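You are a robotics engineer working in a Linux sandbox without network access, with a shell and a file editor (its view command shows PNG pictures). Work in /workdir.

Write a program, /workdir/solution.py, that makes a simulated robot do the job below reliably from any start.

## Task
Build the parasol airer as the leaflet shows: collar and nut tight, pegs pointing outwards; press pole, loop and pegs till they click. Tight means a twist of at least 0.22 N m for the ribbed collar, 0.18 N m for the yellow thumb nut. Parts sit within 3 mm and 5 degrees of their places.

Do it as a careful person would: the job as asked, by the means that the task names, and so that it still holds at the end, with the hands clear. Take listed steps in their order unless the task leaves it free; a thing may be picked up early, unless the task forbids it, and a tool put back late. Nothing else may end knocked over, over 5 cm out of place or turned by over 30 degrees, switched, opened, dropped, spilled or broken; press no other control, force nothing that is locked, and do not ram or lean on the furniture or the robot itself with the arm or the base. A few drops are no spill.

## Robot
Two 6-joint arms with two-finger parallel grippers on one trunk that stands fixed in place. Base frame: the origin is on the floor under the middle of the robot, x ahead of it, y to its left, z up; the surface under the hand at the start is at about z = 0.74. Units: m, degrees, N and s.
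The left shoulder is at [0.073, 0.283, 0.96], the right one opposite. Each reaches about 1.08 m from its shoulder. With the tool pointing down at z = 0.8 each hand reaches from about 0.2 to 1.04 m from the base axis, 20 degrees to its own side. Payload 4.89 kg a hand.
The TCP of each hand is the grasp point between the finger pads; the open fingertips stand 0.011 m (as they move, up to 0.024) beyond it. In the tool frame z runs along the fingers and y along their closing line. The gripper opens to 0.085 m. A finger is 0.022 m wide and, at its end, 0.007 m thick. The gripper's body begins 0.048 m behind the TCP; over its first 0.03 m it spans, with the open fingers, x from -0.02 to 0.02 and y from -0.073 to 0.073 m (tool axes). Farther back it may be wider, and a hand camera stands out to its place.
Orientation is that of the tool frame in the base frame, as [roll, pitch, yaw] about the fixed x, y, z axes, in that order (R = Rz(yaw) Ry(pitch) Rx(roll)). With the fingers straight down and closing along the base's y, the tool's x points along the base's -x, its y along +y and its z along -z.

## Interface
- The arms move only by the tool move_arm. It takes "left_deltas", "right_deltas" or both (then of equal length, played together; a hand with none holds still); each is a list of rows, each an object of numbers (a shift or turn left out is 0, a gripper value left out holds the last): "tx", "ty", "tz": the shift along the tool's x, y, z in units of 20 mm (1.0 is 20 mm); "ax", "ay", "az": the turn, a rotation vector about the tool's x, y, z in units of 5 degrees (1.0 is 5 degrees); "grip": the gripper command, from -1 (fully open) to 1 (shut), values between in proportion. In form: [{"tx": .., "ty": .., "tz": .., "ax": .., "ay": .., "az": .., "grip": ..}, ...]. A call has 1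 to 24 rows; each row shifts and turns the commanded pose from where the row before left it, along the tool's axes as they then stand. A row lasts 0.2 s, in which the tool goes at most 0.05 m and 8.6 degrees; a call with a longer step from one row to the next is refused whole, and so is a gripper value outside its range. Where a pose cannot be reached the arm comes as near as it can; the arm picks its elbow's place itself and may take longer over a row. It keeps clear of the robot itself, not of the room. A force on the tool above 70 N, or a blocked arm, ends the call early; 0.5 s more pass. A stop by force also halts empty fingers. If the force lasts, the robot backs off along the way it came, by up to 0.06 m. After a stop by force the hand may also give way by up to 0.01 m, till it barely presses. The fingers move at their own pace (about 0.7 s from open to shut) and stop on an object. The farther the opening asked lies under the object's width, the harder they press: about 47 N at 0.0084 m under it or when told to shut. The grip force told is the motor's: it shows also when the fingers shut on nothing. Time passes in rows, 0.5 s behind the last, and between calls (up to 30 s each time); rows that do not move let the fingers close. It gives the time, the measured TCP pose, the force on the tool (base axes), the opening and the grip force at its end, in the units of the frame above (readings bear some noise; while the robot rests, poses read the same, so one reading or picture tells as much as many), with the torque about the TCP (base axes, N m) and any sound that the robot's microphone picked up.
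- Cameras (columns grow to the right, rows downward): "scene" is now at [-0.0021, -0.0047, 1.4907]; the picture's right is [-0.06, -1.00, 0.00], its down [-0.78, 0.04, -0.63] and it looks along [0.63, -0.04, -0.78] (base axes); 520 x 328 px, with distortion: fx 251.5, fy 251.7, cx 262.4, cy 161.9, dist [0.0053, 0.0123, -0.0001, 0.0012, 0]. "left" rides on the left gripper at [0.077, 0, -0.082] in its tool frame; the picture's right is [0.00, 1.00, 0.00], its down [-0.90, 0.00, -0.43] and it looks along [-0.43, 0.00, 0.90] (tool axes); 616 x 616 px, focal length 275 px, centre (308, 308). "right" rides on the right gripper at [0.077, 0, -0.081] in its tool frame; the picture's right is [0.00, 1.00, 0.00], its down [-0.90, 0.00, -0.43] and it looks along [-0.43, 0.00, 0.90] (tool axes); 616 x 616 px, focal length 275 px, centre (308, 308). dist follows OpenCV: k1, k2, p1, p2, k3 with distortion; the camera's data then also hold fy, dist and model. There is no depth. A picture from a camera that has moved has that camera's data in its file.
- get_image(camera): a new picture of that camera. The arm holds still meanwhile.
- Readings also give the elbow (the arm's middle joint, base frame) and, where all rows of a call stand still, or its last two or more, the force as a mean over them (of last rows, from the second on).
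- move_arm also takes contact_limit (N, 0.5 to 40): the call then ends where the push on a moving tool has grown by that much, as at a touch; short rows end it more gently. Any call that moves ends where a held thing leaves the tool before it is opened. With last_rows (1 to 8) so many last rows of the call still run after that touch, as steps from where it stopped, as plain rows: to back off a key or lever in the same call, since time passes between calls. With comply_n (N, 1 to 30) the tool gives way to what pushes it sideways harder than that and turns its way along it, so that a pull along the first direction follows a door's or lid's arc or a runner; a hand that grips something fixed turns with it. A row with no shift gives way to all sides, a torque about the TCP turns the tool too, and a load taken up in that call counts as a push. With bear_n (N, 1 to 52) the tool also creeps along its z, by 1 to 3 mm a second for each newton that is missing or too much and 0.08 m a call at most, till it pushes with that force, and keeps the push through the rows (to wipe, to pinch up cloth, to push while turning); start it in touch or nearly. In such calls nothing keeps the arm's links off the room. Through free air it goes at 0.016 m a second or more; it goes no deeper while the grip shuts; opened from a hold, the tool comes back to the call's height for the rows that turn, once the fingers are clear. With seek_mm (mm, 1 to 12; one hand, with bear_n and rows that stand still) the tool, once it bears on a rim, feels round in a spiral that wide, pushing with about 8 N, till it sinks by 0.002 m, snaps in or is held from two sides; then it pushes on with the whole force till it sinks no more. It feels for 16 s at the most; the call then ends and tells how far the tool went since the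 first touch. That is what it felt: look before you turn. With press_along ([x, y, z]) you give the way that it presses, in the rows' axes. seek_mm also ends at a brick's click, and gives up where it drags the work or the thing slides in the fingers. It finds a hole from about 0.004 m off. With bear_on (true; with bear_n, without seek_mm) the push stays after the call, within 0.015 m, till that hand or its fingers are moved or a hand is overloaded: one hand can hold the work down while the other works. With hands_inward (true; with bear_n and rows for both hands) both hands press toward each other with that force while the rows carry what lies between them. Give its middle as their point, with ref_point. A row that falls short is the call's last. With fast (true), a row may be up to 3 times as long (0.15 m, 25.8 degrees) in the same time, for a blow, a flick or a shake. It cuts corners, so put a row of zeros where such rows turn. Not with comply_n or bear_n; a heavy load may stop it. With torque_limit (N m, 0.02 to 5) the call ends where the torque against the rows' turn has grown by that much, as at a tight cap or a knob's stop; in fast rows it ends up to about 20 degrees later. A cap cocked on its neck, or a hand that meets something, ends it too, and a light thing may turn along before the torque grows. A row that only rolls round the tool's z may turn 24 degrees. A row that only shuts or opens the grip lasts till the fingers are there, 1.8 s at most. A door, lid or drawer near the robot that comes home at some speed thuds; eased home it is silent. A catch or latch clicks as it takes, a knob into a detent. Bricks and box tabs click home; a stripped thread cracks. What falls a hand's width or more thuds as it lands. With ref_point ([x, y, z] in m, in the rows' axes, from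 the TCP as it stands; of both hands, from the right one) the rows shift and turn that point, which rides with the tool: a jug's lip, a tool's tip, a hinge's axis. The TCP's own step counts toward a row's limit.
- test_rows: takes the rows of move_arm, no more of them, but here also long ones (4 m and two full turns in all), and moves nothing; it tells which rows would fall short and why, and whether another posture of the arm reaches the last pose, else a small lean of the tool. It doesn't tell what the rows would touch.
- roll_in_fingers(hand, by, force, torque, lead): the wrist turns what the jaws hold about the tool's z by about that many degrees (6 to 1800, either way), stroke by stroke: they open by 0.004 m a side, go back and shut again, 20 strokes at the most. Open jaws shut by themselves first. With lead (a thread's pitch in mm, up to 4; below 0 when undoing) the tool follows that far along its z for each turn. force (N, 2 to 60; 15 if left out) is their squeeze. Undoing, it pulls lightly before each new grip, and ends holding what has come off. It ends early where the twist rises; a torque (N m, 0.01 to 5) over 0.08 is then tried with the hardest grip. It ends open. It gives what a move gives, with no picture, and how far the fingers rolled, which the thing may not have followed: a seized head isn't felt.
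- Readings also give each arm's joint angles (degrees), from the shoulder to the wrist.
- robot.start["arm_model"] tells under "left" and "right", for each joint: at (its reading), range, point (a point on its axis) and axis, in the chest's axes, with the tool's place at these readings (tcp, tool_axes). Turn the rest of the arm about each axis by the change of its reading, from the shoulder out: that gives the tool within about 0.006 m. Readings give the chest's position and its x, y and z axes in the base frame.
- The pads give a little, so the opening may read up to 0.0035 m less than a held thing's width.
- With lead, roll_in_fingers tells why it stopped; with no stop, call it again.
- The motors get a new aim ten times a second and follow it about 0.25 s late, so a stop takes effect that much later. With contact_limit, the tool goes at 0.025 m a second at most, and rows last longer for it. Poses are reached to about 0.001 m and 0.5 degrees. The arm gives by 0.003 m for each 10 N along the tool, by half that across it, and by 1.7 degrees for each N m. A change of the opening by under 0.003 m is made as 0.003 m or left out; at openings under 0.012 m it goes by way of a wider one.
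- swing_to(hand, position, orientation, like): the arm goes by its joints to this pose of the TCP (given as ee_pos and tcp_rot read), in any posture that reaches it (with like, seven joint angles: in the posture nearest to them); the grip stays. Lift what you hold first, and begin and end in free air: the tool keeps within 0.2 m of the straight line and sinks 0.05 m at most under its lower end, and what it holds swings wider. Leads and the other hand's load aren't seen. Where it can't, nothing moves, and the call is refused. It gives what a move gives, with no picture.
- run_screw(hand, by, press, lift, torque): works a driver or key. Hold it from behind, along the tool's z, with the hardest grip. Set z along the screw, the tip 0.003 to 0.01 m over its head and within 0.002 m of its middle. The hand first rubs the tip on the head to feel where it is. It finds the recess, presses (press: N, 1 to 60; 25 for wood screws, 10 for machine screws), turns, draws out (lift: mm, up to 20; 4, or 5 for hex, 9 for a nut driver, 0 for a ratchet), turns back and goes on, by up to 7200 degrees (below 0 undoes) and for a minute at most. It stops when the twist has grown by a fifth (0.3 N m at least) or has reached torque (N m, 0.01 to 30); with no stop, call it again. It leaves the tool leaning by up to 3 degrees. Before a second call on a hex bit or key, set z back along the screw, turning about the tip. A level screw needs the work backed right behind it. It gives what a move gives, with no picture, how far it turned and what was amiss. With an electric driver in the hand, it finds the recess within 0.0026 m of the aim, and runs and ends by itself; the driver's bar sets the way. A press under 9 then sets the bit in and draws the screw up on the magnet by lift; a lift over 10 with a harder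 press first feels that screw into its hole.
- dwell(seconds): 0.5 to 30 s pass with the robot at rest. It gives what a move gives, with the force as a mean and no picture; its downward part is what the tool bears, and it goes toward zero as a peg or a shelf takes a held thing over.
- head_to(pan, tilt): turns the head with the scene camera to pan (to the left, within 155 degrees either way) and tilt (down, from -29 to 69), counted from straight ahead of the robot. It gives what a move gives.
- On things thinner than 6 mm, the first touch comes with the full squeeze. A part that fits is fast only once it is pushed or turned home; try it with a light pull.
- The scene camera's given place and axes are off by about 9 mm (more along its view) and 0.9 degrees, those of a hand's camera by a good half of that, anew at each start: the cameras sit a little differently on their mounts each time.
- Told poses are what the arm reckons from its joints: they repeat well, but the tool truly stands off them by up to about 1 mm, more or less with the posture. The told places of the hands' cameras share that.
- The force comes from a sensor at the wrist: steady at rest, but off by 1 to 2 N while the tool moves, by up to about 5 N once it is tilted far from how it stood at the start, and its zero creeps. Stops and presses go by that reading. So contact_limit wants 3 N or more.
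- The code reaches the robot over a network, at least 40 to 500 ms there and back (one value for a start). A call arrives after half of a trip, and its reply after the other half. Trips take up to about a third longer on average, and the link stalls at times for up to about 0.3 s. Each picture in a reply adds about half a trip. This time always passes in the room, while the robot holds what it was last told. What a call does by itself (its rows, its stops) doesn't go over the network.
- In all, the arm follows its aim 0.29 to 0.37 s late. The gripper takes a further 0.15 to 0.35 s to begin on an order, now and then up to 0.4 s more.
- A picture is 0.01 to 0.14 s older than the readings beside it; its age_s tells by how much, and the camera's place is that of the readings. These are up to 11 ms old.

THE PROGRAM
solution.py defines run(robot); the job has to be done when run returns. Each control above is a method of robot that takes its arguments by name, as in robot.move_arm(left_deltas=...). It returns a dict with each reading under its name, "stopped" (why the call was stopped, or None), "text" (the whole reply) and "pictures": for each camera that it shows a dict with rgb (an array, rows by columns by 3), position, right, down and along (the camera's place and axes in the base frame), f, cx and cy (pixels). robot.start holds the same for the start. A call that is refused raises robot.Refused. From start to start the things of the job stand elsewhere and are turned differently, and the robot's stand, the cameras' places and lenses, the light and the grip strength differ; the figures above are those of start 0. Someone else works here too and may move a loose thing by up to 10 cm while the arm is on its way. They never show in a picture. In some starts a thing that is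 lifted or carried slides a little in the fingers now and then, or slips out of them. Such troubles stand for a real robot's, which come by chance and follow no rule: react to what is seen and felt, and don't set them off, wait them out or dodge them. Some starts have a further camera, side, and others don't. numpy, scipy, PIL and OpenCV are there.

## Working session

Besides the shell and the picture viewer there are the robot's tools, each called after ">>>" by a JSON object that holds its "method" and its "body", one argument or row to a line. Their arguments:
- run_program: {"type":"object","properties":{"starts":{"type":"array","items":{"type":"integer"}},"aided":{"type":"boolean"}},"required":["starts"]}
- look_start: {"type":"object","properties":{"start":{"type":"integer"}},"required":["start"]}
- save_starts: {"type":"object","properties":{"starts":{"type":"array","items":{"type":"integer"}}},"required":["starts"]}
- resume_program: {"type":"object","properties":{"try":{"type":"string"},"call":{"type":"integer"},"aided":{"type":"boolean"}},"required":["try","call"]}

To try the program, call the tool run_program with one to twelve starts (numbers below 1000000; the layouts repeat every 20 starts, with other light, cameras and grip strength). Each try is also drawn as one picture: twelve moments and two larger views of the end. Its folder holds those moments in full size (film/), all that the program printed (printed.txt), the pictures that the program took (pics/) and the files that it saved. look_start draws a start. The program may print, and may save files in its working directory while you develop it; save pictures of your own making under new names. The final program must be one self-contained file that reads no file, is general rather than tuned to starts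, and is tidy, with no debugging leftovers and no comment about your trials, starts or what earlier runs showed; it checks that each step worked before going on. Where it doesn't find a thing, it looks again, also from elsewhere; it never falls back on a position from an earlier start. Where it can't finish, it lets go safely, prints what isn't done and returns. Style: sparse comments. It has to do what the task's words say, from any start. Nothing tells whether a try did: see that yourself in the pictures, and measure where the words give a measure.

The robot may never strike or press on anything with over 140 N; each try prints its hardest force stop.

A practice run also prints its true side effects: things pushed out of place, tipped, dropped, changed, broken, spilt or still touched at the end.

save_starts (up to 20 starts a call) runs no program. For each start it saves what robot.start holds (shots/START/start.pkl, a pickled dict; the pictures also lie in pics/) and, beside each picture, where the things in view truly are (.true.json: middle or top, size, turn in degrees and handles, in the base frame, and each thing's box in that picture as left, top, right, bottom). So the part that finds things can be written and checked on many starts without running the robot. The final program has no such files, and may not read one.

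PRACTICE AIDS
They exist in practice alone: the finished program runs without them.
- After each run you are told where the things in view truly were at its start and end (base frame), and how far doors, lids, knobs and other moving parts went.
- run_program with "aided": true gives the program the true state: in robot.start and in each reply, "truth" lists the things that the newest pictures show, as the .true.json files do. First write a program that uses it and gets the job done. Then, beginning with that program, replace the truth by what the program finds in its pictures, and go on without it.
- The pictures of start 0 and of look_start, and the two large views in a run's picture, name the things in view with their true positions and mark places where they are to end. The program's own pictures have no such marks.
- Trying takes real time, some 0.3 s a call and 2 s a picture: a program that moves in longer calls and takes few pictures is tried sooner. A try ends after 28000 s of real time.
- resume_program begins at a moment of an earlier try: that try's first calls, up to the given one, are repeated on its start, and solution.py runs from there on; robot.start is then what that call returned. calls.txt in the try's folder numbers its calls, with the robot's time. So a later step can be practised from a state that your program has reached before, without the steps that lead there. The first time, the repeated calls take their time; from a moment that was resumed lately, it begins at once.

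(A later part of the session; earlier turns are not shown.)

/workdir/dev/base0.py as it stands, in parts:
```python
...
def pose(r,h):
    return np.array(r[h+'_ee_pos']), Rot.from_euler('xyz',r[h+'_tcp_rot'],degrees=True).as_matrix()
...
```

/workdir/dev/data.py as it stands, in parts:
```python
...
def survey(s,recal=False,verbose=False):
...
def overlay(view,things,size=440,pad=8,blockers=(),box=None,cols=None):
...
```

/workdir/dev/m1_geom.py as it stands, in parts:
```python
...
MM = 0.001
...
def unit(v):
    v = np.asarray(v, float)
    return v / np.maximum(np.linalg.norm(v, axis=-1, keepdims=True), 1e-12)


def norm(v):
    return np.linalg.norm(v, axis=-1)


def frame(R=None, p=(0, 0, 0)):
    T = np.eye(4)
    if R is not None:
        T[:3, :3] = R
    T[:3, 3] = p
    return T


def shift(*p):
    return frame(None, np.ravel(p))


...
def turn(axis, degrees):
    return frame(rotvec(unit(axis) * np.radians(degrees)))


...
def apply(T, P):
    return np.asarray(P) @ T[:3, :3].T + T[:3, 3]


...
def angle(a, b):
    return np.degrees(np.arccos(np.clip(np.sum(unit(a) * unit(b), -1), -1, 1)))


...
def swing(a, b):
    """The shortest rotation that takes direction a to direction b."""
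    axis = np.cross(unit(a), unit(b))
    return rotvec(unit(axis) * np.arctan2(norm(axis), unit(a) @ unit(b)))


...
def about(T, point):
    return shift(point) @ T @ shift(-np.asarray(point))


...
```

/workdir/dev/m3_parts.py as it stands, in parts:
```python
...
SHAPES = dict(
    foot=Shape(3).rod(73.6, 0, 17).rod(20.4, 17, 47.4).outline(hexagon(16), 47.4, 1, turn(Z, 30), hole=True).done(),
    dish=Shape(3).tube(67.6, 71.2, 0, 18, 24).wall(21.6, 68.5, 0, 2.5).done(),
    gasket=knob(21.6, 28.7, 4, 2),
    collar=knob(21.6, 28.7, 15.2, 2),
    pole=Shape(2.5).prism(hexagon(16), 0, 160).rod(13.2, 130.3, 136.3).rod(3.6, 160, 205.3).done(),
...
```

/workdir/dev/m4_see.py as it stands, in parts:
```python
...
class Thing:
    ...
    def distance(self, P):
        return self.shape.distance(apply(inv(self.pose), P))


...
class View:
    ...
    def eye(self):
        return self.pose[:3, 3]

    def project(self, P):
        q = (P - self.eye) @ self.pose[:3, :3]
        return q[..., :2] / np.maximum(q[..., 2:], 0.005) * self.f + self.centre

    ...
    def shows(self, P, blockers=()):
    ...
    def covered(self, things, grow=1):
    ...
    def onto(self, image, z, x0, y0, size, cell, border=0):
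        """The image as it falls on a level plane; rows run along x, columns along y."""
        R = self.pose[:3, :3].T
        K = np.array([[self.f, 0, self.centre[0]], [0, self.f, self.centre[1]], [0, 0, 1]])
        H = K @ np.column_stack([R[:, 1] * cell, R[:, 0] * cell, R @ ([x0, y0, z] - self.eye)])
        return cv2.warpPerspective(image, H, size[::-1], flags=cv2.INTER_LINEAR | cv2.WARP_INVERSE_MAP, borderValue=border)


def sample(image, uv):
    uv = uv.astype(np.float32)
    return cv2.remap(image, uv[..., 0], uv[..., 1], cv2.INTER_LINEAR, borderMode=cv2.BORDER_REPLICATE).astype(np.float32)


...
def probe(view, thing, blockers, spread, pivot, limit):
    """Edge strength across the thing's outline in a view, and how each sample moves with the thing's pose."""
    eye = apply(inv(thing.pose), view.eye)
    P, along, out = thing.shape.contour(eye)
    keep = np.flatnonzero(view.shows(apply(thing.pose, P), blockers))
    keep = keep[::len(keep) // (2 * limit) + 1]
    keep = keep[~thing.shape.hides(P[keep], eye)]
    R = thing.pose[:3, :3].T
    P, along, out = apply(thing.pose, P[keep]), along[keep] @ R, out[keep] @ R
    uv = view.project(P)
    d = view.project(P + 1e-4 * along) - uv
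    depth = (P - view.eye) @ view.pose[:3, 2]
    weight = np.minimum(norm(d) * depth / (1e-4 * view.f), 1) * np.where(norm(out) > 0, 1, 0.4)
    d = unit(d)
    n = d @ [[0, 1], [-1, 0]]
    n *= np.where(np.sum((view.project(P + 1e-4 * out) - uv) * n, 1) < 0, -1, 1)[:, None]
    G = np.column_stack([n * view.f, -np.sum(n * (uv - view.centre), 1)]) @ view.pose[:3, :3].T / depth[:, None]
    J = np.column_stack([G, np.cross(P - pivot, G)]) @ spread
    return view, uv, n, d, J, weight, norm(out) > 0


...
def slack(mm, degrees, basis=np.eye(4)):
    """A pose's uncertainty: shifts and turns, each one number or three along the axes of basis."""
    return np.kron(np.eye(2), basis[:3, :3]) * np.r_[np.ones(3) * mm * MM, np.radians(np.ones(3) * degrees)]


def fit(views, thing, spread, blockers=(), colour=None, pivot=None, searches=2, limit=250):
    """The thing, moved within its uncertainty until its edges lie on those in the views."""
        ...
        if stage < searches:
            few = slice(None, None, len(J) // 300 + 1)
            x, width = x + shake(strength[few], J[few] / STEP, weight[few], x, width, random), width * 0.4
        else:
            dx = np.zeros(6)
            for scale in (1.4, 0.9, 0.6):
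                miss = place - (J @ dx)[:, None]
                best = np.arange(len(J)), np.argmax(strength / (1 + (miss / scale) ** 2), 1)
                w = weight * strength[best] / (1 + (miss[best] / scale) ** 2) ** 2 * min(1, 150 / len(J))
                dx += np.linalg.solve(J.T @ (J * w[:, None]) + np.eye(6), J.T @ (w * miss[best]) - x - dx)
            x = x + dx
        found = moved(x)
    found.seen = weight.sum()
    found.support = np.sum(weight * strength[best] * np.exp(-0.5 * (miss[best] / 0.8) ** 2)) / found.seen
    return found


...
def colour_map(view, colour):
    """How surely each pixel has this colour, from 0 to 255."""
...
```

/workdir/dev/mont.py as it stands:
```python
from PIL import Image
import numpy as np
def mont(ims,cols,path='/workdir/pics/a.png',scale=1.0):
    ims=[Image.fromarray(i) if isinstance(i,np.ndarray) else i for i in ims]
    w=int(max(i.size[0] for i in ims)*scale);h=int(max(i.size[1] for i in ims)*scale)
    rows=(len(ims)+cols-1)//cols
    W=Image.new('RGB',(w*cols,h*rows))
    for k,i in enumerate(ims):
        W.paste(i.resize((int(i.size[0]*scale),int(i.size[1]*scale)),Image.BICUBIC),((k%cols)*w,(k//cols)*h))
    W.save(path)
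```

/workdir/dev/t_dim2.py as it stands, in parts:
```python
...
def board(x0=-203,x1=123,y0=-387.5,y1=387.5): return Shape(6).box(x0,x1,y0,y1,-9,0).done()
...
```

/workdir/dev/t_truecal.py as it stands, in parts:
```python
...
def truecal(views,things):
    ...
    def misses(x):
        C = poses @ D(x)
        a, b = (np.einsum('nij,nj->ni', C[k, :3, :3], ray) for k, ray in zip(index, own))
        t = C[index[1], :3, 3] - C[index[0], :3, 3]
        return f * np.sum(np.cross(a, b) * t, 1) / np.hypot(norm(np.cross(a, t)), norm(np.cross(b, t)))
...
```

View /workdir/pics/a.png

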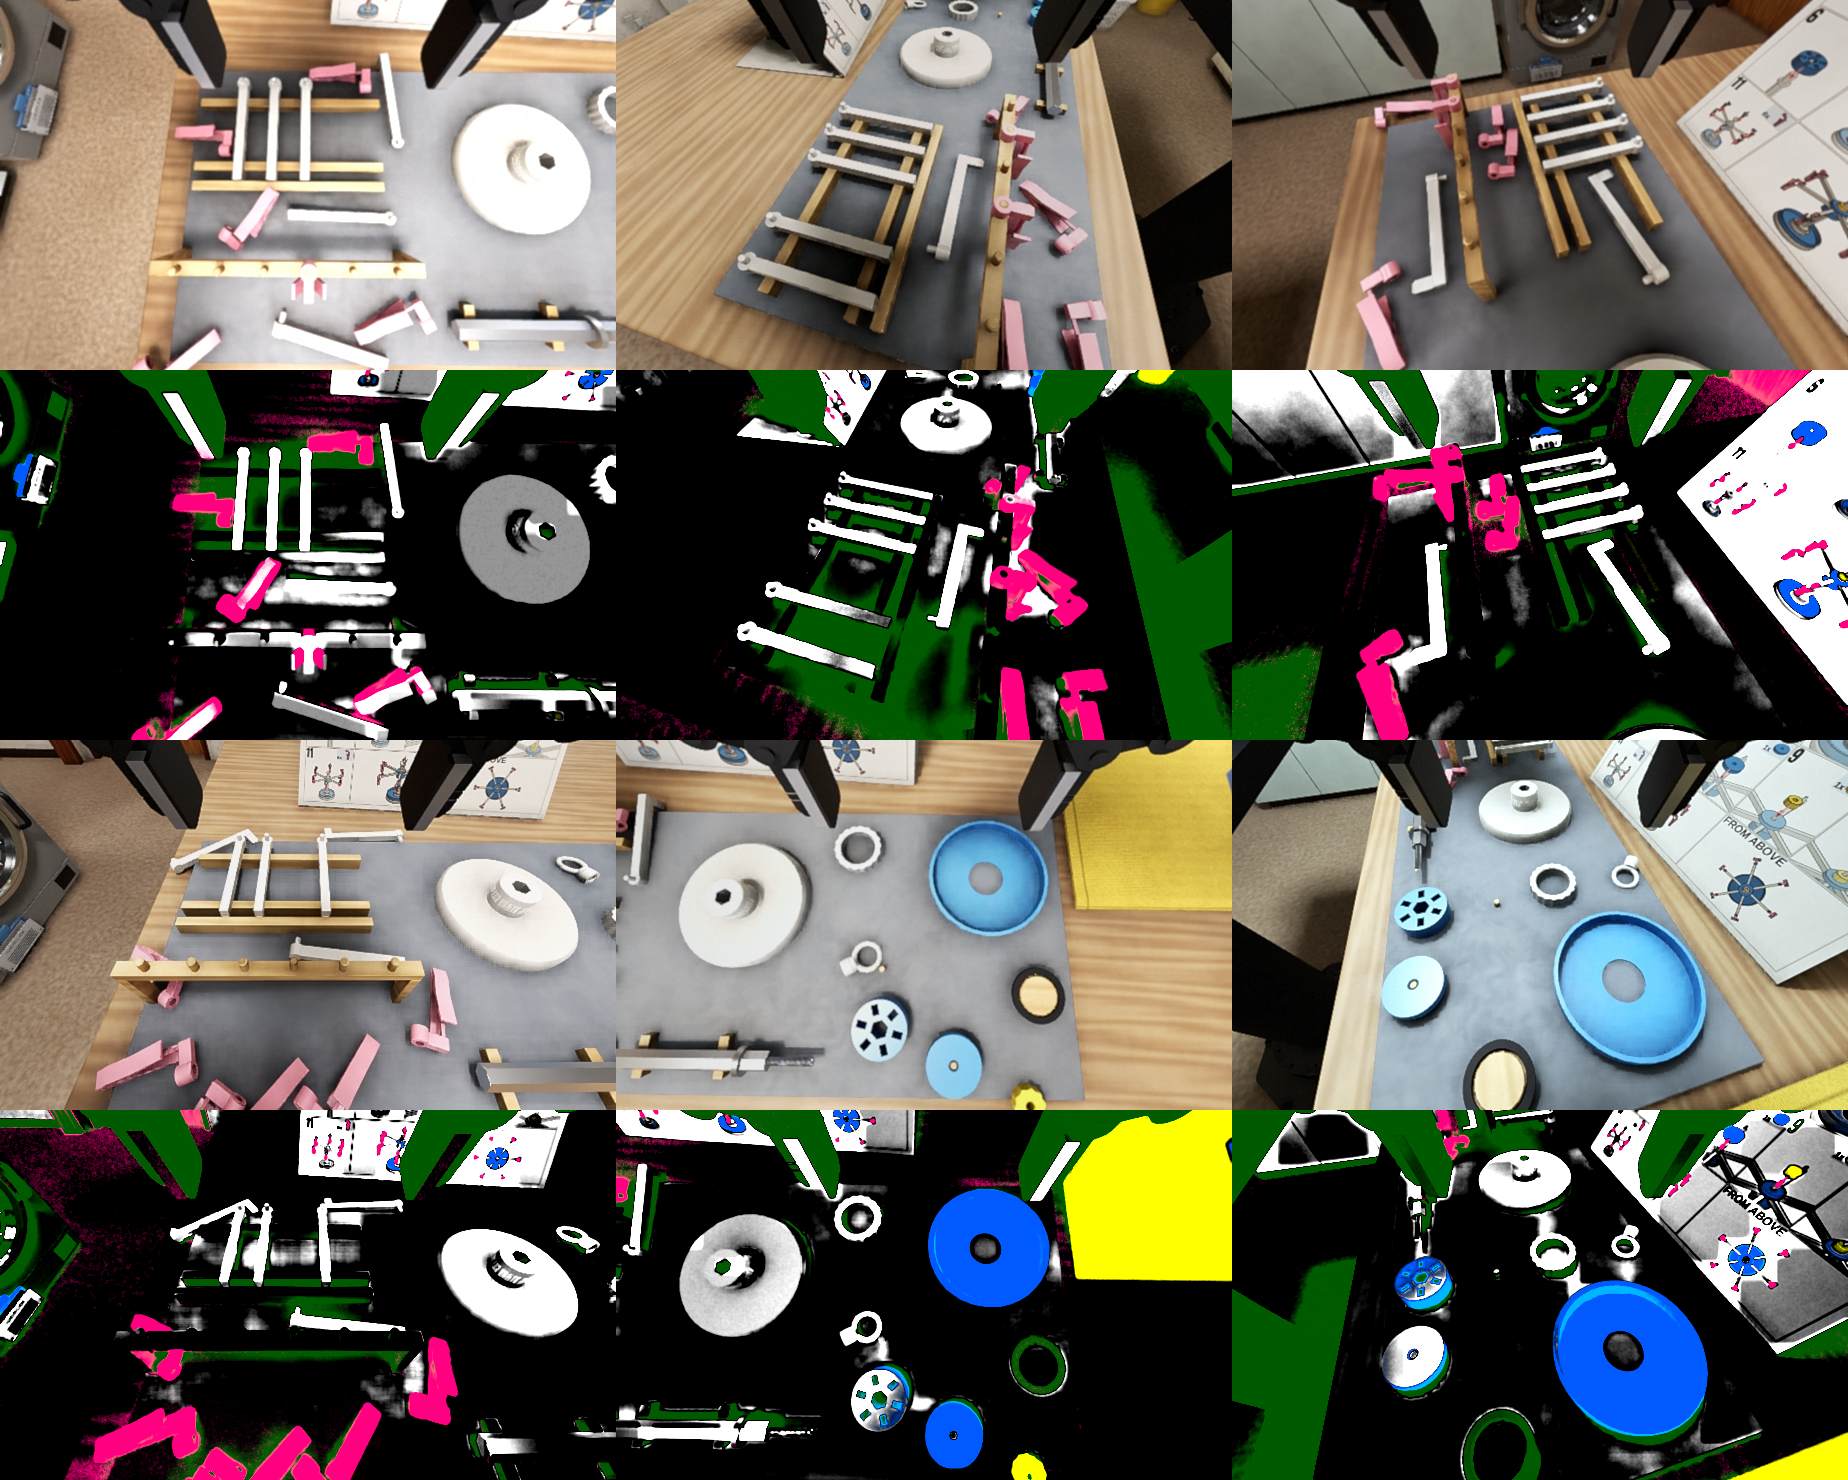

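```bash
cd /workdir/dev; cat > m5_find.py <<'E'
from m4_see import *


# ---------------------------------------------------------------- finding loose parts

COLOURS = dict(dish='blue', hub='blue', disc='blue', gasket='black', collar='white', loop='white', arm='white',
               nut='yellow', peg='pink', pole='metal')
TINTS = ('blue', 'yellow', 'pink')
ROUND = ('dish', 'gasket', 'collar', 'disc', 'nut')


class Volume:
    """How well the views agree that each cell of a box has a colour; -1 where something known fills it."""
    CELL = 2 * MM

    def __init__(self, views, colour, low, high, known, floor):
        self.low, size = low, tuple(np.ceil((high - low) / self.CELL).astype(int))
        images = []
        for view in views:
            yes = colour_map(view, colour)
            unsure = colour_map(view, 'white' if colour in TINTS else 'pink')
            image = np.dstack([yes, 255 - np.maximum(yes, np.uint8(0.8 * unsure))])
            image[view.covered([*view.blockers, *known])] = 0
            images.append(image)
        self.value = np.zeros(size, np.float32)
        for k in range(size[2]):
            yes, no = sum(view.onto(image, low[2] + k * self.CELL, *low[:2], size[:2], self.CELL).astype(np.float32)
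                          for view, image in zip(views, images)).transpose(2, 0, 1) / 255
            self.value[..., k] = (yes + 0.25) / (yes + 3 * no + 0.7)
        self.value[..., low[2] + self.CELL * np.arange(size[2]) < floor - 2 * MM] = -1
        for thing in known:
            skin = thing.shape.skin
            P = np.vstack([skin[:, :3] - depth * MM * skin[:, 3:] for depth in (2, 4, 6)])
            self.value.flat[self.index(apply(thing.pose, P[thing.shape.distance(P) < -1.5 * MM]))] = -1
        self.value[[0, -1]] = self.value[:, [0, -1]] = self.value[..., -1] = 0

    def index(self, P):
        cells = ((P - np.float32(self.low)) / np.float32(self.CELL) + 0.5).astype(np.int32)
        return np.ravel_multi_index((cells[..., 0], cells[..., 1], cells[..., 2]), self.value.shape, mode='clip')

    def at(self, P):
        return self.value.ravel()[self.index(P)]


def resting(shape):
    """The ways that a shape lies on a level top, as poses over the origin, and how likely each is."""
    hull, centre, faces = ConvexHull(shape.hull), shape.points.mean(0), {}
    for corners, plane in zip(shape.hull[hull.simplices], hull.equations):
        faces.setdefault(tuple(np.round(plane, 4)), []).append(corners)
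    poses, odds = [], []
    for plane, triangles in faces.items():
        R = swing(plane[:3], -Z)
        base = ConvexHull(((np.vstack(triangles) - centre) @ R.T)[:, :2], qhull_options='QJ')
        if base.equations[:, 2].max() < 1.5 * MM:
            poses.append(frame(R, -R @ centre - Z * (np.dot(plane[:3], centre) + plane[3])))
            odds.append(base.volume)
    return np.array(poses), np.array(odds) / sum(odds)


def guesses(volume, kind, level, random, count):
    """Poses in which the part fills the coloured cells and has none about it, best first."""
    shape = SHAPES[kind]
    seeds = np.argwhere(volume.value > 0.72) * volume.CELL + volume.low
    if len(seeds) < 8:
        return []
    skin = np.float32(shape.skin[random.choice(len(shape.skin), 110, replace=False)])
    P, N = skin[:, :3] - np.float32(shape.middle), skin[:, 3:]
    around = shape.distance(skin[:, :3] + 4.5 * MM * N) > 3 * MM
    both = np.vstack([P - np.float32(0.5 * MM) * N, (P + np.float32(4.5 * MM) * N)[around]])

    def score(R, p):
        up = R[:, 2] @ N.T
        value = volume.at(both @ R.transpose(0, 2, 1) + p[:, None])
        on, off = value[:, :len(P)], np.maximum(value[:, len(P):], 0)
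        w = np.clip(up, 0, 1) ** 2 + (0.35 if COLOURS[kind] in TINTS else 0.01)
        sides = (up[:, around] > -0.5) * (1.3 - np.abs(up[:, around]))
        return (on * w).sum(1) / w.sum(1) - 0.6 * (off * sides).sum(1) / sides.sum(1) + 2 * np.minimum(on, 0).mean(1)

    n = 16000
    rests, odds = resting(shape)
    rest = rests[random.choice(len(rests), n, p=odds)]
    R = Rotation.from_rotvec(np.outer(random.uniform(-np.pi, np.pi, n), Z)).as_matrix() @ rest[:, :3, :3]
    R[:n // 4] = Rotation.random(n // 4, random).as_matrix()
    p = seeds[random.integers(len(seeds), size=n)] - np.einsum('nij,nj->ni', R, P[random.integers(len(P), size=n)])
    p[n // 2:, 2] = level + apply(np.eye(4), rest[n // 2:, :3, :3] @ shape.middle + rest[n // 2:, :3, 3])[:, 2]
    R, p = np.float32(R), np.float32(p)
    best = np.concatenate([score(R[k:k + 2000], p[k:k + 2000]) for k in range(0, n, 2000)])
    for keep, step in ((2000, 4), (900, 3), (400, 2), (200, 1)):
        order = fairly(best, p)[:keep]
        R, p, best = R[order], p[order], best[order]
        for _ in range(14):
            some = random.random((keep, 6)) < 0.5
            change = random.standard_normal((keep, 6)) * some * step * MM
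            spin = change[:, 3:] / np.maximum(np.sqrt(np.sum(P.var(0)) - P.var(0)), 8 * MM)
            R2, p2 = np.float32(R @ Rotation.from_rotvec(spin).as_matrix()), np.float32(p + change[:, :3])
            new = score(R2, p2)
            better = new > best
            R[better], p[better], best[better] = R2[better], p2[better], new[better]
    found = []
    for k in fairly(best, p):
        thing = Thing(kind, frame(Rotation.from_matrix(R[k]).as_matrix(), p[k]) @ shift(-shape.middle))
        thing.fill = best[k]
        if best[k] > 0.15 and len(found) < count and all(unlike(thing, other) > 2.2 * MM for other in found):
            found.append(thing)
    return found


def fairly(score, p):
    """An order by score in which a crowded place does not push the other places out."""
    order = np.argsort(-score)
    place = np.unique(np.floor(p[order, :2] / 0.03) @ [1, 1000], return_inverse=True)[1]
    by_place = np.argsort(place, kind='stable')
    rank = np.empty(len(order))
    rank[by_place] = np.arange(len(order)) - np.searchsorted(place[by_place], place[by_place])
    return order[np.argsort(0.06 * np.log1p(rank) - score[order])]


def unlike(a, b):
    """How far a's outer corners lie from b's body, in the mean of the worse half."""
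    gaps = np.maximum(b.distance(apply(a.pose, a.shape.points[::len(a.shape.points) // 60])), 0)
    return np.sort(gaps)[-15:].mean()


def overlap(a, b):
    if norm(a.middle - b.middle) > a.shape.radius + b.shape.radius:
        return 0
    return np.mean(b.distance(apply(a.pose, a.shape.points[::len(a.shape.points) // 200])) < -0.5 * MM)


def judge(views, thing, blockers):
    """Rates a fitted thing by its edges and by the colour of the faces that show."""
    skin = thing.shape.skin[::len(thing.shape.skin) // 120]
    P, N = apply(thing.pose, skin[:, :3]), skin[:, 3:] @ thing.pose[:3, :3].T
    colour, values = COLOURS[thing.kind], [np.zeros(1)]
    for view in views:
        seen = (np.sum(N * unit(view.eye - P), 1) > 0.25) & (N[:, 2] > (-1 if colour in TINTS else 0.5))
        seen[seen] = view.shows(P[seen] + MM * N[seen], [*blockers, thing])
        if seen.any():
            uv = view.project(P[seen])[None]
            value = sample(colour_map(view, colour), uv)
            values.append(np.maximum(value, 0.6 * sample(colour_map(view, 'white'), uv) * (colour in TINTS))[0] / 255)
    thing.tint = np.concatenate(values).mean()
    thing.merit = thing.support * thing.seen / (thing.seen + 25) * (0.35 + 0.65 * thing.tint)
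    return thing


def settle(views, thing, blockers, mm=2.5, degrees=8, searches=2):
    """A loose part fitted to the views from a rough pose."""
    size = np.ptp(thing.shape.hull, axis=0)
    turns = np.minimum(degrees, degrees * 0.05 / np.sqrt(size @ size - size ** 2))
    colour = COLOURS[thing.kind] if COLOURS[thing.kind] == 'pink' else None
    return judge(views, fit(views, thing, slack(mm, turns, thing.pose), blockers, colour, searches=searches, limit=120), blockers)


def find(views, kind, count, low, high, known, board):
    """Up to count parts of a kind in the box from low to high."""
    random, found = np.random.default_rng(len(known)), []
    level = board.pose[2, 3]
    for _ in range(4):
        others = known + found
        volume = Volume(views, COLOURS[kind], low, high, others, level - 9 * MM)
        fits = [settle(views, g, others) for g in guesses(volume, kind, level, random, 6 + 5 * (count - len(found)))]
        before = len(found)
        for thing in sorted(fits, key=lambda t: -t.merit):
            if thing.merit > 0.25 and len(found) < count and all(overlap(thing, t) < 0.04 for t in known + found):
                found.append(thing)
        if len(found) in (count, before):
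            break
    return found
E
cat > t_find.py <<'E'
from data import *
from m5_find import *
NAMES={'airer arm':'arm','clip-on peg':'peg','drip dish':'dish','dish gasket':'gasket','slotted hub':'hub','clamp disc':'disc','ribbed collar':'collar','six-sided pole':'pole'}
def check(t,truth):
    c=[x for x in truth if NAMES.get(x['name'])==t.kind]
    if not c: return ''
    x=min(c,key=lambda x:norm(np.array(x['centre'])-t.middle)); d=norm(np.array(x['centre'])-t.middle)*1000
    return 'd%.0f tilt %.0f/%d'%(d,angle(t.pose[:3,2],Z),x['tilt']) if d<15 else 'tilt %.0f'%angle(t.pose[:3,2],Z)
if __name__=='__main__':
  ims=[]
  for s in map(int,sys.argv[2:]):
    V,O,truth,cal=survey(s); board=Thing('board',shift(O)); known=[Thing('foot',shift(O)),Thing('racks',shift(O))]; F=[]
    for kind in sys.argv[1].split(','):
        h='left' if kind in('peg','arm') else 'right'; sg=1 if h=='left' else -1
        lo,hi=(O+[-.27,0,-.014],O+[.2,.46,.1]) if h=='left' else (O+[-.27,-.46,-.014],O+[.2,.12,.06])
        t=time.time(); f=find(V[h],kind,6 if h=='left' else 1,lo,hi,known+F,board); F+=f
        print(s,kind,'%.1fs'%(time.time()-t),len(f),' | '.join('%.2f %.2f %s'%(t.merit,t.tint,check(t,truth)) for t in f))
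    ims.append(overlay(V[h][0],F,size=900,box=(307,250,175)))
  mont(ims,2)
E
python3 t_find.py peg,arm 1 4 7 13
```

```text
1 peg 4.4s 6 0.45 0.93 tilt 79 | 0.45 0.93 tilt 78 | 0.44 0.92 d3 tilt 98/100 | 0.41 0.86 d5 tilt 80/81 | 0.28 0.71 tilt 79 | 0.38 0.84 d5 tilt 81/81
1 arm 3.4s 6 0.65 0.99 d0 tilt 9/9 | 0.59 0.91 d7 tilt 179/0 | 0.58 0.95 d1 tilt 5/5 | 0.51 0.95 d2 tilt 7/0 | 0.50 0.95 d9 tilt 9/9 | 0.45 0.89 d1 tilt 94/90
4 peg 3.3s 6 0.54 0.92 d5 tilt 81/81 | 0.53 0.92 d5 tilt 81/81 | 0.53 0.92 d5 tilt 81/81 | 0.46 0.95 tilt 81 | 0.46 0.95 tilt 82 | 0.38 0.82 tilt 83
4 arm 2.9s 6 0.52 0.88 d1 tilt 93/90 | 0.51 0.84 d7 tilt 178/0 | 0.48 0.91 d1 tilt 8/0 | 0.40 0.75 tilt 177 | 0.36 0.79 tilt 176 | 0.35 0.65 d14 tilt 87/90
7 peg 3.2s 6 0.49 0.93 d6 tilt 82/81 | 0.47 0.95 tilt 82 | 0.46 0.89 d5 tilt 81/81 | 0.46 0.90 d6 tilt 80/81 | 0.44 0.96 tilt 81 | 0.43 0.96 tilt 80
7 arm 4.5s 5 0.61 0.98 d1 tilt 87/90 | 0.58 0.95 d1 tilt 102/90 | 0.48 0.85 d14 tilt 178/0 | 0.39 0.83 d8 tilt 86/90 | 0.34 0.94 tilt 176
13 peg 3.1s 6 0.59 0.98 d4 tilt 77/78 | 0.59 0.98 d4 tilt 77/78 | 0.54 0.94 tilt 81 | 0.54 0.94 tilt 81 | 0.53 0.94 tilt 81 | 0.53 0.95 tilt 81
13 arm 3.0s 6 0.65 0.90 d1 tilt 1/0 | 0.62 0.93 d1 tilt 1/0 | 0.55 0.88 d8 tilt 84/90 | 0.54 0.86 d8 tilt 178/0 | 0.50 0.83 tilt 179 | 0.50 0.79 d1 tilt 86/84
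```

View /workdir/pics/a.png

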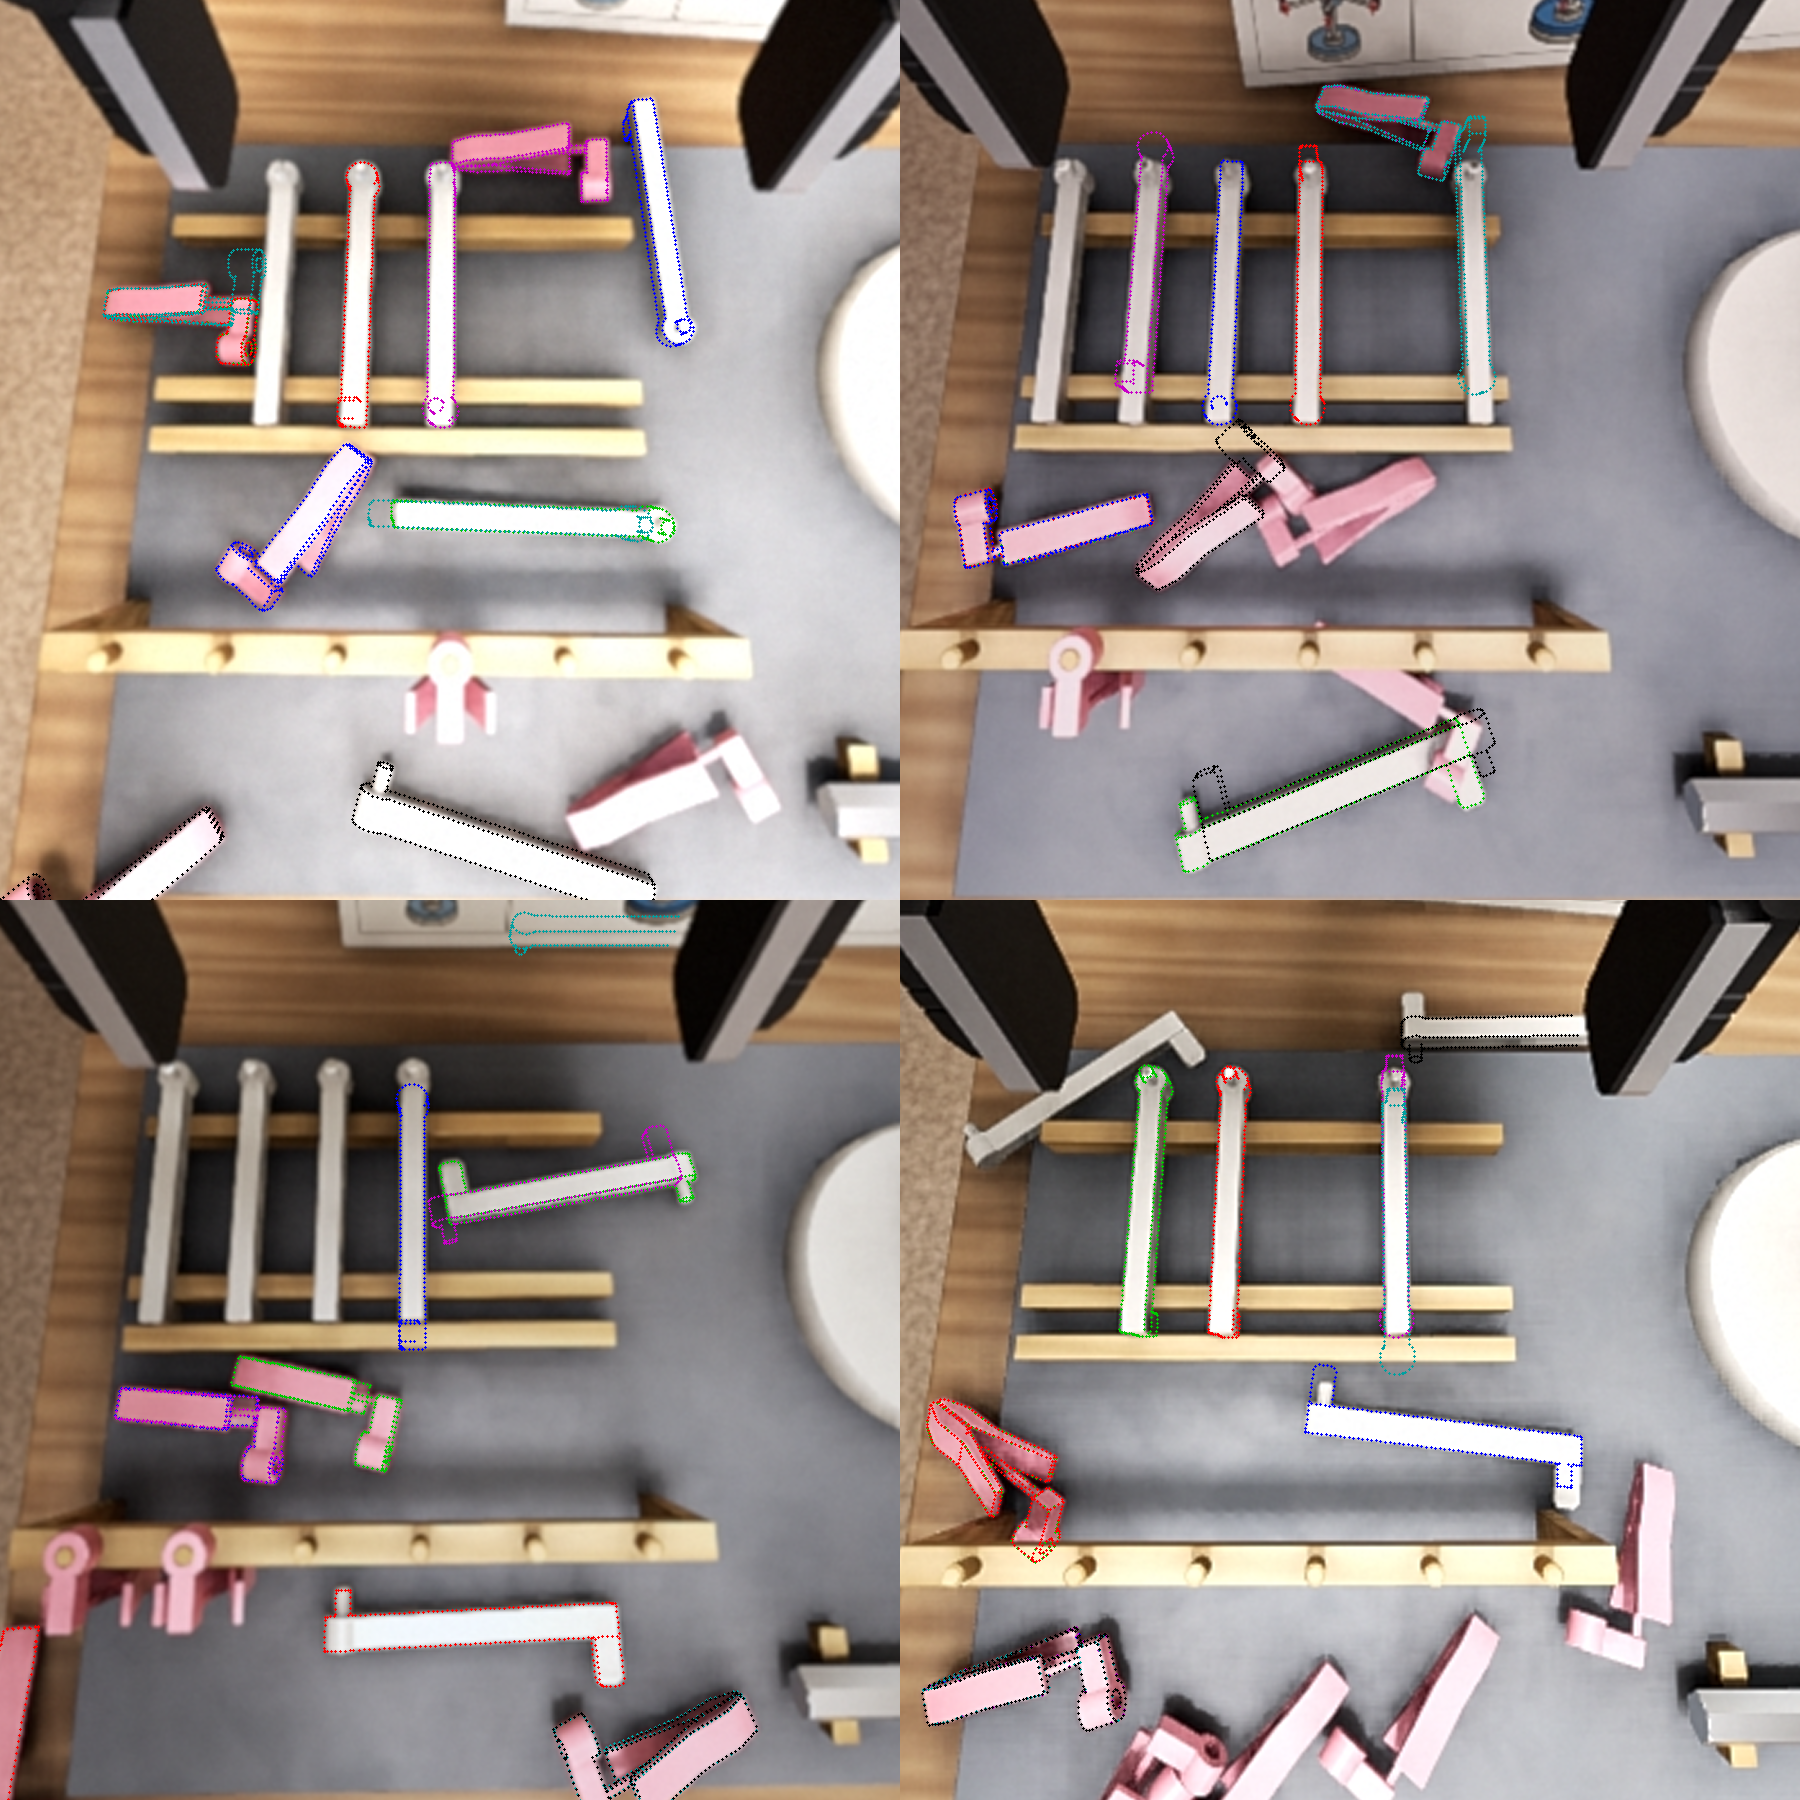

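```bash
cd /workdir/dev; python3 - <<'E'
s=open('m5_find.py').read()
s=s.replace("""    return np.mean(b.distance(apply(a.pose, a.shape.points[::len(a.shape.points) // 200])) < -0.5 * MM)
""","""    skin = a.shape.skin[::len(a.shape.skin) // 200]
    return np.mean(b.distance(apply(a.pose, skin[:, :3] - 1.2 * MM * skin[:, 3:])) < -0.3 * MM)
""")
a=s.index("def settle")
s=s[:a]+'''def settle(views, thing, blockers, mm=2.5, degrees=8, searches=2, limit=120):
    """A loose part fitted to the views from a rough pose."""
    size = np.ptp(thing.shape.hull, axis=0)
    turns = np.minimum(degrees, degrees * 0.05 / np.sqrt(size @ size - size ** 2))
    colour = COLOURS[thing.kind] if COLOURS[thing.kind] == 'pink' else None
    return judge(views, fit(views, thing, slack(mm, turns, thing.pose), blockers, colour, searches=searches, limit=limit), blockers)


def look_alikes(kind):
    """Changes of pose that leave a part's outline much as it is."""
    if kind == 'arm':
        return [about(turn(Z, end) @ turn(X, roll), (0.055, 0, 0.00575)) for end in (0, 180) for roll in (0, 90, 180, 270)]
    if kind == 'peg':
        return [about(turn(Z, roll), (0.02, 0, 0)) for roll in (0, 35, -35, 90, 180, 270)]
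    if kind == 'loop':
        return [about(turn(Y, spin), (0, 0, 0.0295)) for spin in range(0, 360, 40)]
    if kind == 'pole':
        return [about(turn(X, end), SHAPES[kind].middle) @ turn(Z, roll) for end in (0, 180) for roll in (0, 20, 40)]
    return [turn(Z, spin) for spin in ((0, 20, 40) if kind == 'hub' else (0,))]


def polish(views, thing, others, level):
    """The best of a part's look-alike poses."""
    def worth(t):
        sunk = max(0, level - 10.5 * MM - apply(t.pose, t.shape.hull)[:, 2].min()) / MM
        return t.seen * (t.support - 0.15) * (0.35 + 0.65 * t.tint) * (1 - 0.02 * sunk - 3 * max([overlap(t, o) for o in others]))
    wide = (5, 1.2, 1.2) if thing.kind == 'arm' else 2
    for _ in range(2):
        tries = [settle(views, thing.at(thing.pose @ T), others, wide, 7, limit=400) for T in look_alikes(thing.kind)]
        thing = max(tries, key=worth)
        if thing is tries[0]:
            break
    return thing


def racked(kind, board):
    """The poses that the racks hold parts of a kind in."""
    places = dict(arm=[shift(-0.015, 0.177 + 0.037 * k, 0.0188) for k in range(6)],
                  peg=[shift(-0.0997, 0.1696 + 0.038 * k, 0.0714) @ turn(Z, 180) for k in range(6)],
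                  pole=[shift(-0.165, 0.1, 0.02) @ turn(X, 90) @ turn(Z, 30)],
                  gasket=[shift(-0.1, -0.345, 0.01)], disc=[shift(-0.168, -0.25, 0.0075)])
    return [Thing(kind, board.pose @ T) for T in places.get(kind, [])]


def find(views, kind, count, low, high, known, board):
    """Up to count parts of a kind in the box from low to high."""
    random, found = np.random.default_rng(len(known)), []
    level = board.pose[2, 3]
    for attempt in range(5):
        others, before = known + found, len(found)
        if attempt == 0:
            fits = [settle(views, t, others, 1, 3) for t in racked(kind, board) if np.all((low < t.middle) & (t.middle < high))]
            fits = [t for t in fits if t.merit > 0.3 and t.tint > 0.55]
        else:
            volume = Volume(views, COLOURS[kind], low, high, others, level - 9 * MM)
            fits = [settle(views, g, others) for g in guesses(volume, kind, level, random, 6 + 4 * (count - len(found)))]
        for thing in sorted(fits, key=lambda t: -t.merit):
            if thing.merit > 0.2 and len(found) < count and all(overlap(thing, t) < 0.12 for t in known + found):
                thing = polish(views, thing, known + found, level) if attempt else thing
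                if thing.merit > 0.27 and all(overlap(thing, t) < 0.06 for t in known + found):
                    found.append(thing)
        if len(found) == count or (len(found) == before and attempt > 1):
            break
    return found
'''
open('m5_find.py','w').write(s)
s=open('m4_see.py').read()
s=s.replace("""    keep = keep[::len(keep) // (2 * limit) + 1]
""","""    stride = len(keep) // (2 * limit) + 1
    keep = keep[::stride]
""").replace("1) * np.where(norm(out) > 0, 1, 0.4)","1) * np.where(norm(out) > 0, 1, 0.4) * stride")
s=s.replace("* min(1, 150 / len(J))","* min(1, 150 / weight.sum())")
open('m4_see.py','w').write(s)
E
cat > t_y.py <<'E'
from data import *
A=[]
for s in range(1,17):
    V,O,truth,cal=survey(s)
    A+=[(np.array(t['centre'])-O)*1000 for t in truth if t['name']=='airer arm' and t['tilt']==0 and t['yaw']==0]
print(np.unique(np.round(A),axis=0))
E
python3 t_y.py; python3 t_find.py peg,arm 1 4 7 13
```

```text
[[ 40. 177.  21.]
 [ 40. 214.  21.]
 [ 40. 251.  21.]
 [ 40. 288.  21.]
 [ 40. 325.  21.]
 [ 40. 362.  21.]]
1 peg 6.9s 6 0.36 0.88 d5 tilt 2/2 | 0.45 0.93 tilt 79 | 0.42 0.86 d5 tilt 81/81 | 0.44 0.92 d4 tilt 100/100 | 0.39 0.84 d5 tilt 81/81 | 0.30 0.78 tilt 81
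1 arm 4.4s 6 0.65 0.97 d1 tilt 0/0 | 0.61 0.97 d1 tilt 1/0 | 0.60 0.95 d1 tilt 0/0 | 0.64 0.99 d0 tilt 9/9 | 0.48 0.89 d1 tilt 95/90 | 0.56 0.95 d1 tilt 5/5
4 peg 7.0s 6 0.44 0.89 d5 tilt 2/2 | 0.55 0.92 d5 tilt 81/81 | 0.47 0.95 tilt 81 | 0.56 0.99 tilt 82 | 0.53 0.97 d4 tilt 82/81 | 0.45 0.86 d5 tilt 81/81
4 arm 2.1s 6 0.67 0.93 d1 tilt 0/0 | 0.63 0.89 d1 tilt 0/0 | 0.61 0.92 d1 tilt 0/0 | 0.58 0.91 d1 tilt 1/0 | 0.58 0.92 d1 tilt 0/0 | 0.59 0.92 d1 tilt 94/90
7 peg 4.2s 6 0.44 0.95 d5 tilt 2/2 | 0.39 0.90 d5 tilt 2/2 | 0.52 0.93 d5 tilt 81/81 | 0.49 0.95 tilt 83 | 0.49 0.89 d5 tilt 81/81 | 0.44 0.96 tilt 81
7 arm 3.2s 6 0.63 0.95 d1 tilt 1/0 | 0.60 0.88 d1 tilt 1/0 | 0.58 0.90 d1 tilt 1/0 | 0.57 0.92 d1 tilt 1/0 | 0.61 0.99 d1 tilt 87/90 | 0.56 0.93 d3 tilt 103/90
13 peg 7.3s 6 0.61 0.98 d4 tilt 78/78 | 0.56 0.94 tilt 81 | 0.53 0.91 tilt 80 | 0.54 0.94 d5 tilt 76/75 | 0.51 0.87 d5 tilt 81/81 | 0.50 0.87 d6 tilt 81/81
13 arm 3.7s 6 0.70 0.95 d0 tilt 1/0 | 0.65 0.91 d1 tilt 1/0 | 0.63 0.93 d1 tilt 0/0 | 0.69 0.92 d1 tilt 86/84 | 0.68 0.98 d1 tilt 89/90 | 0.59 0.92 d1 tilt 89/90
```

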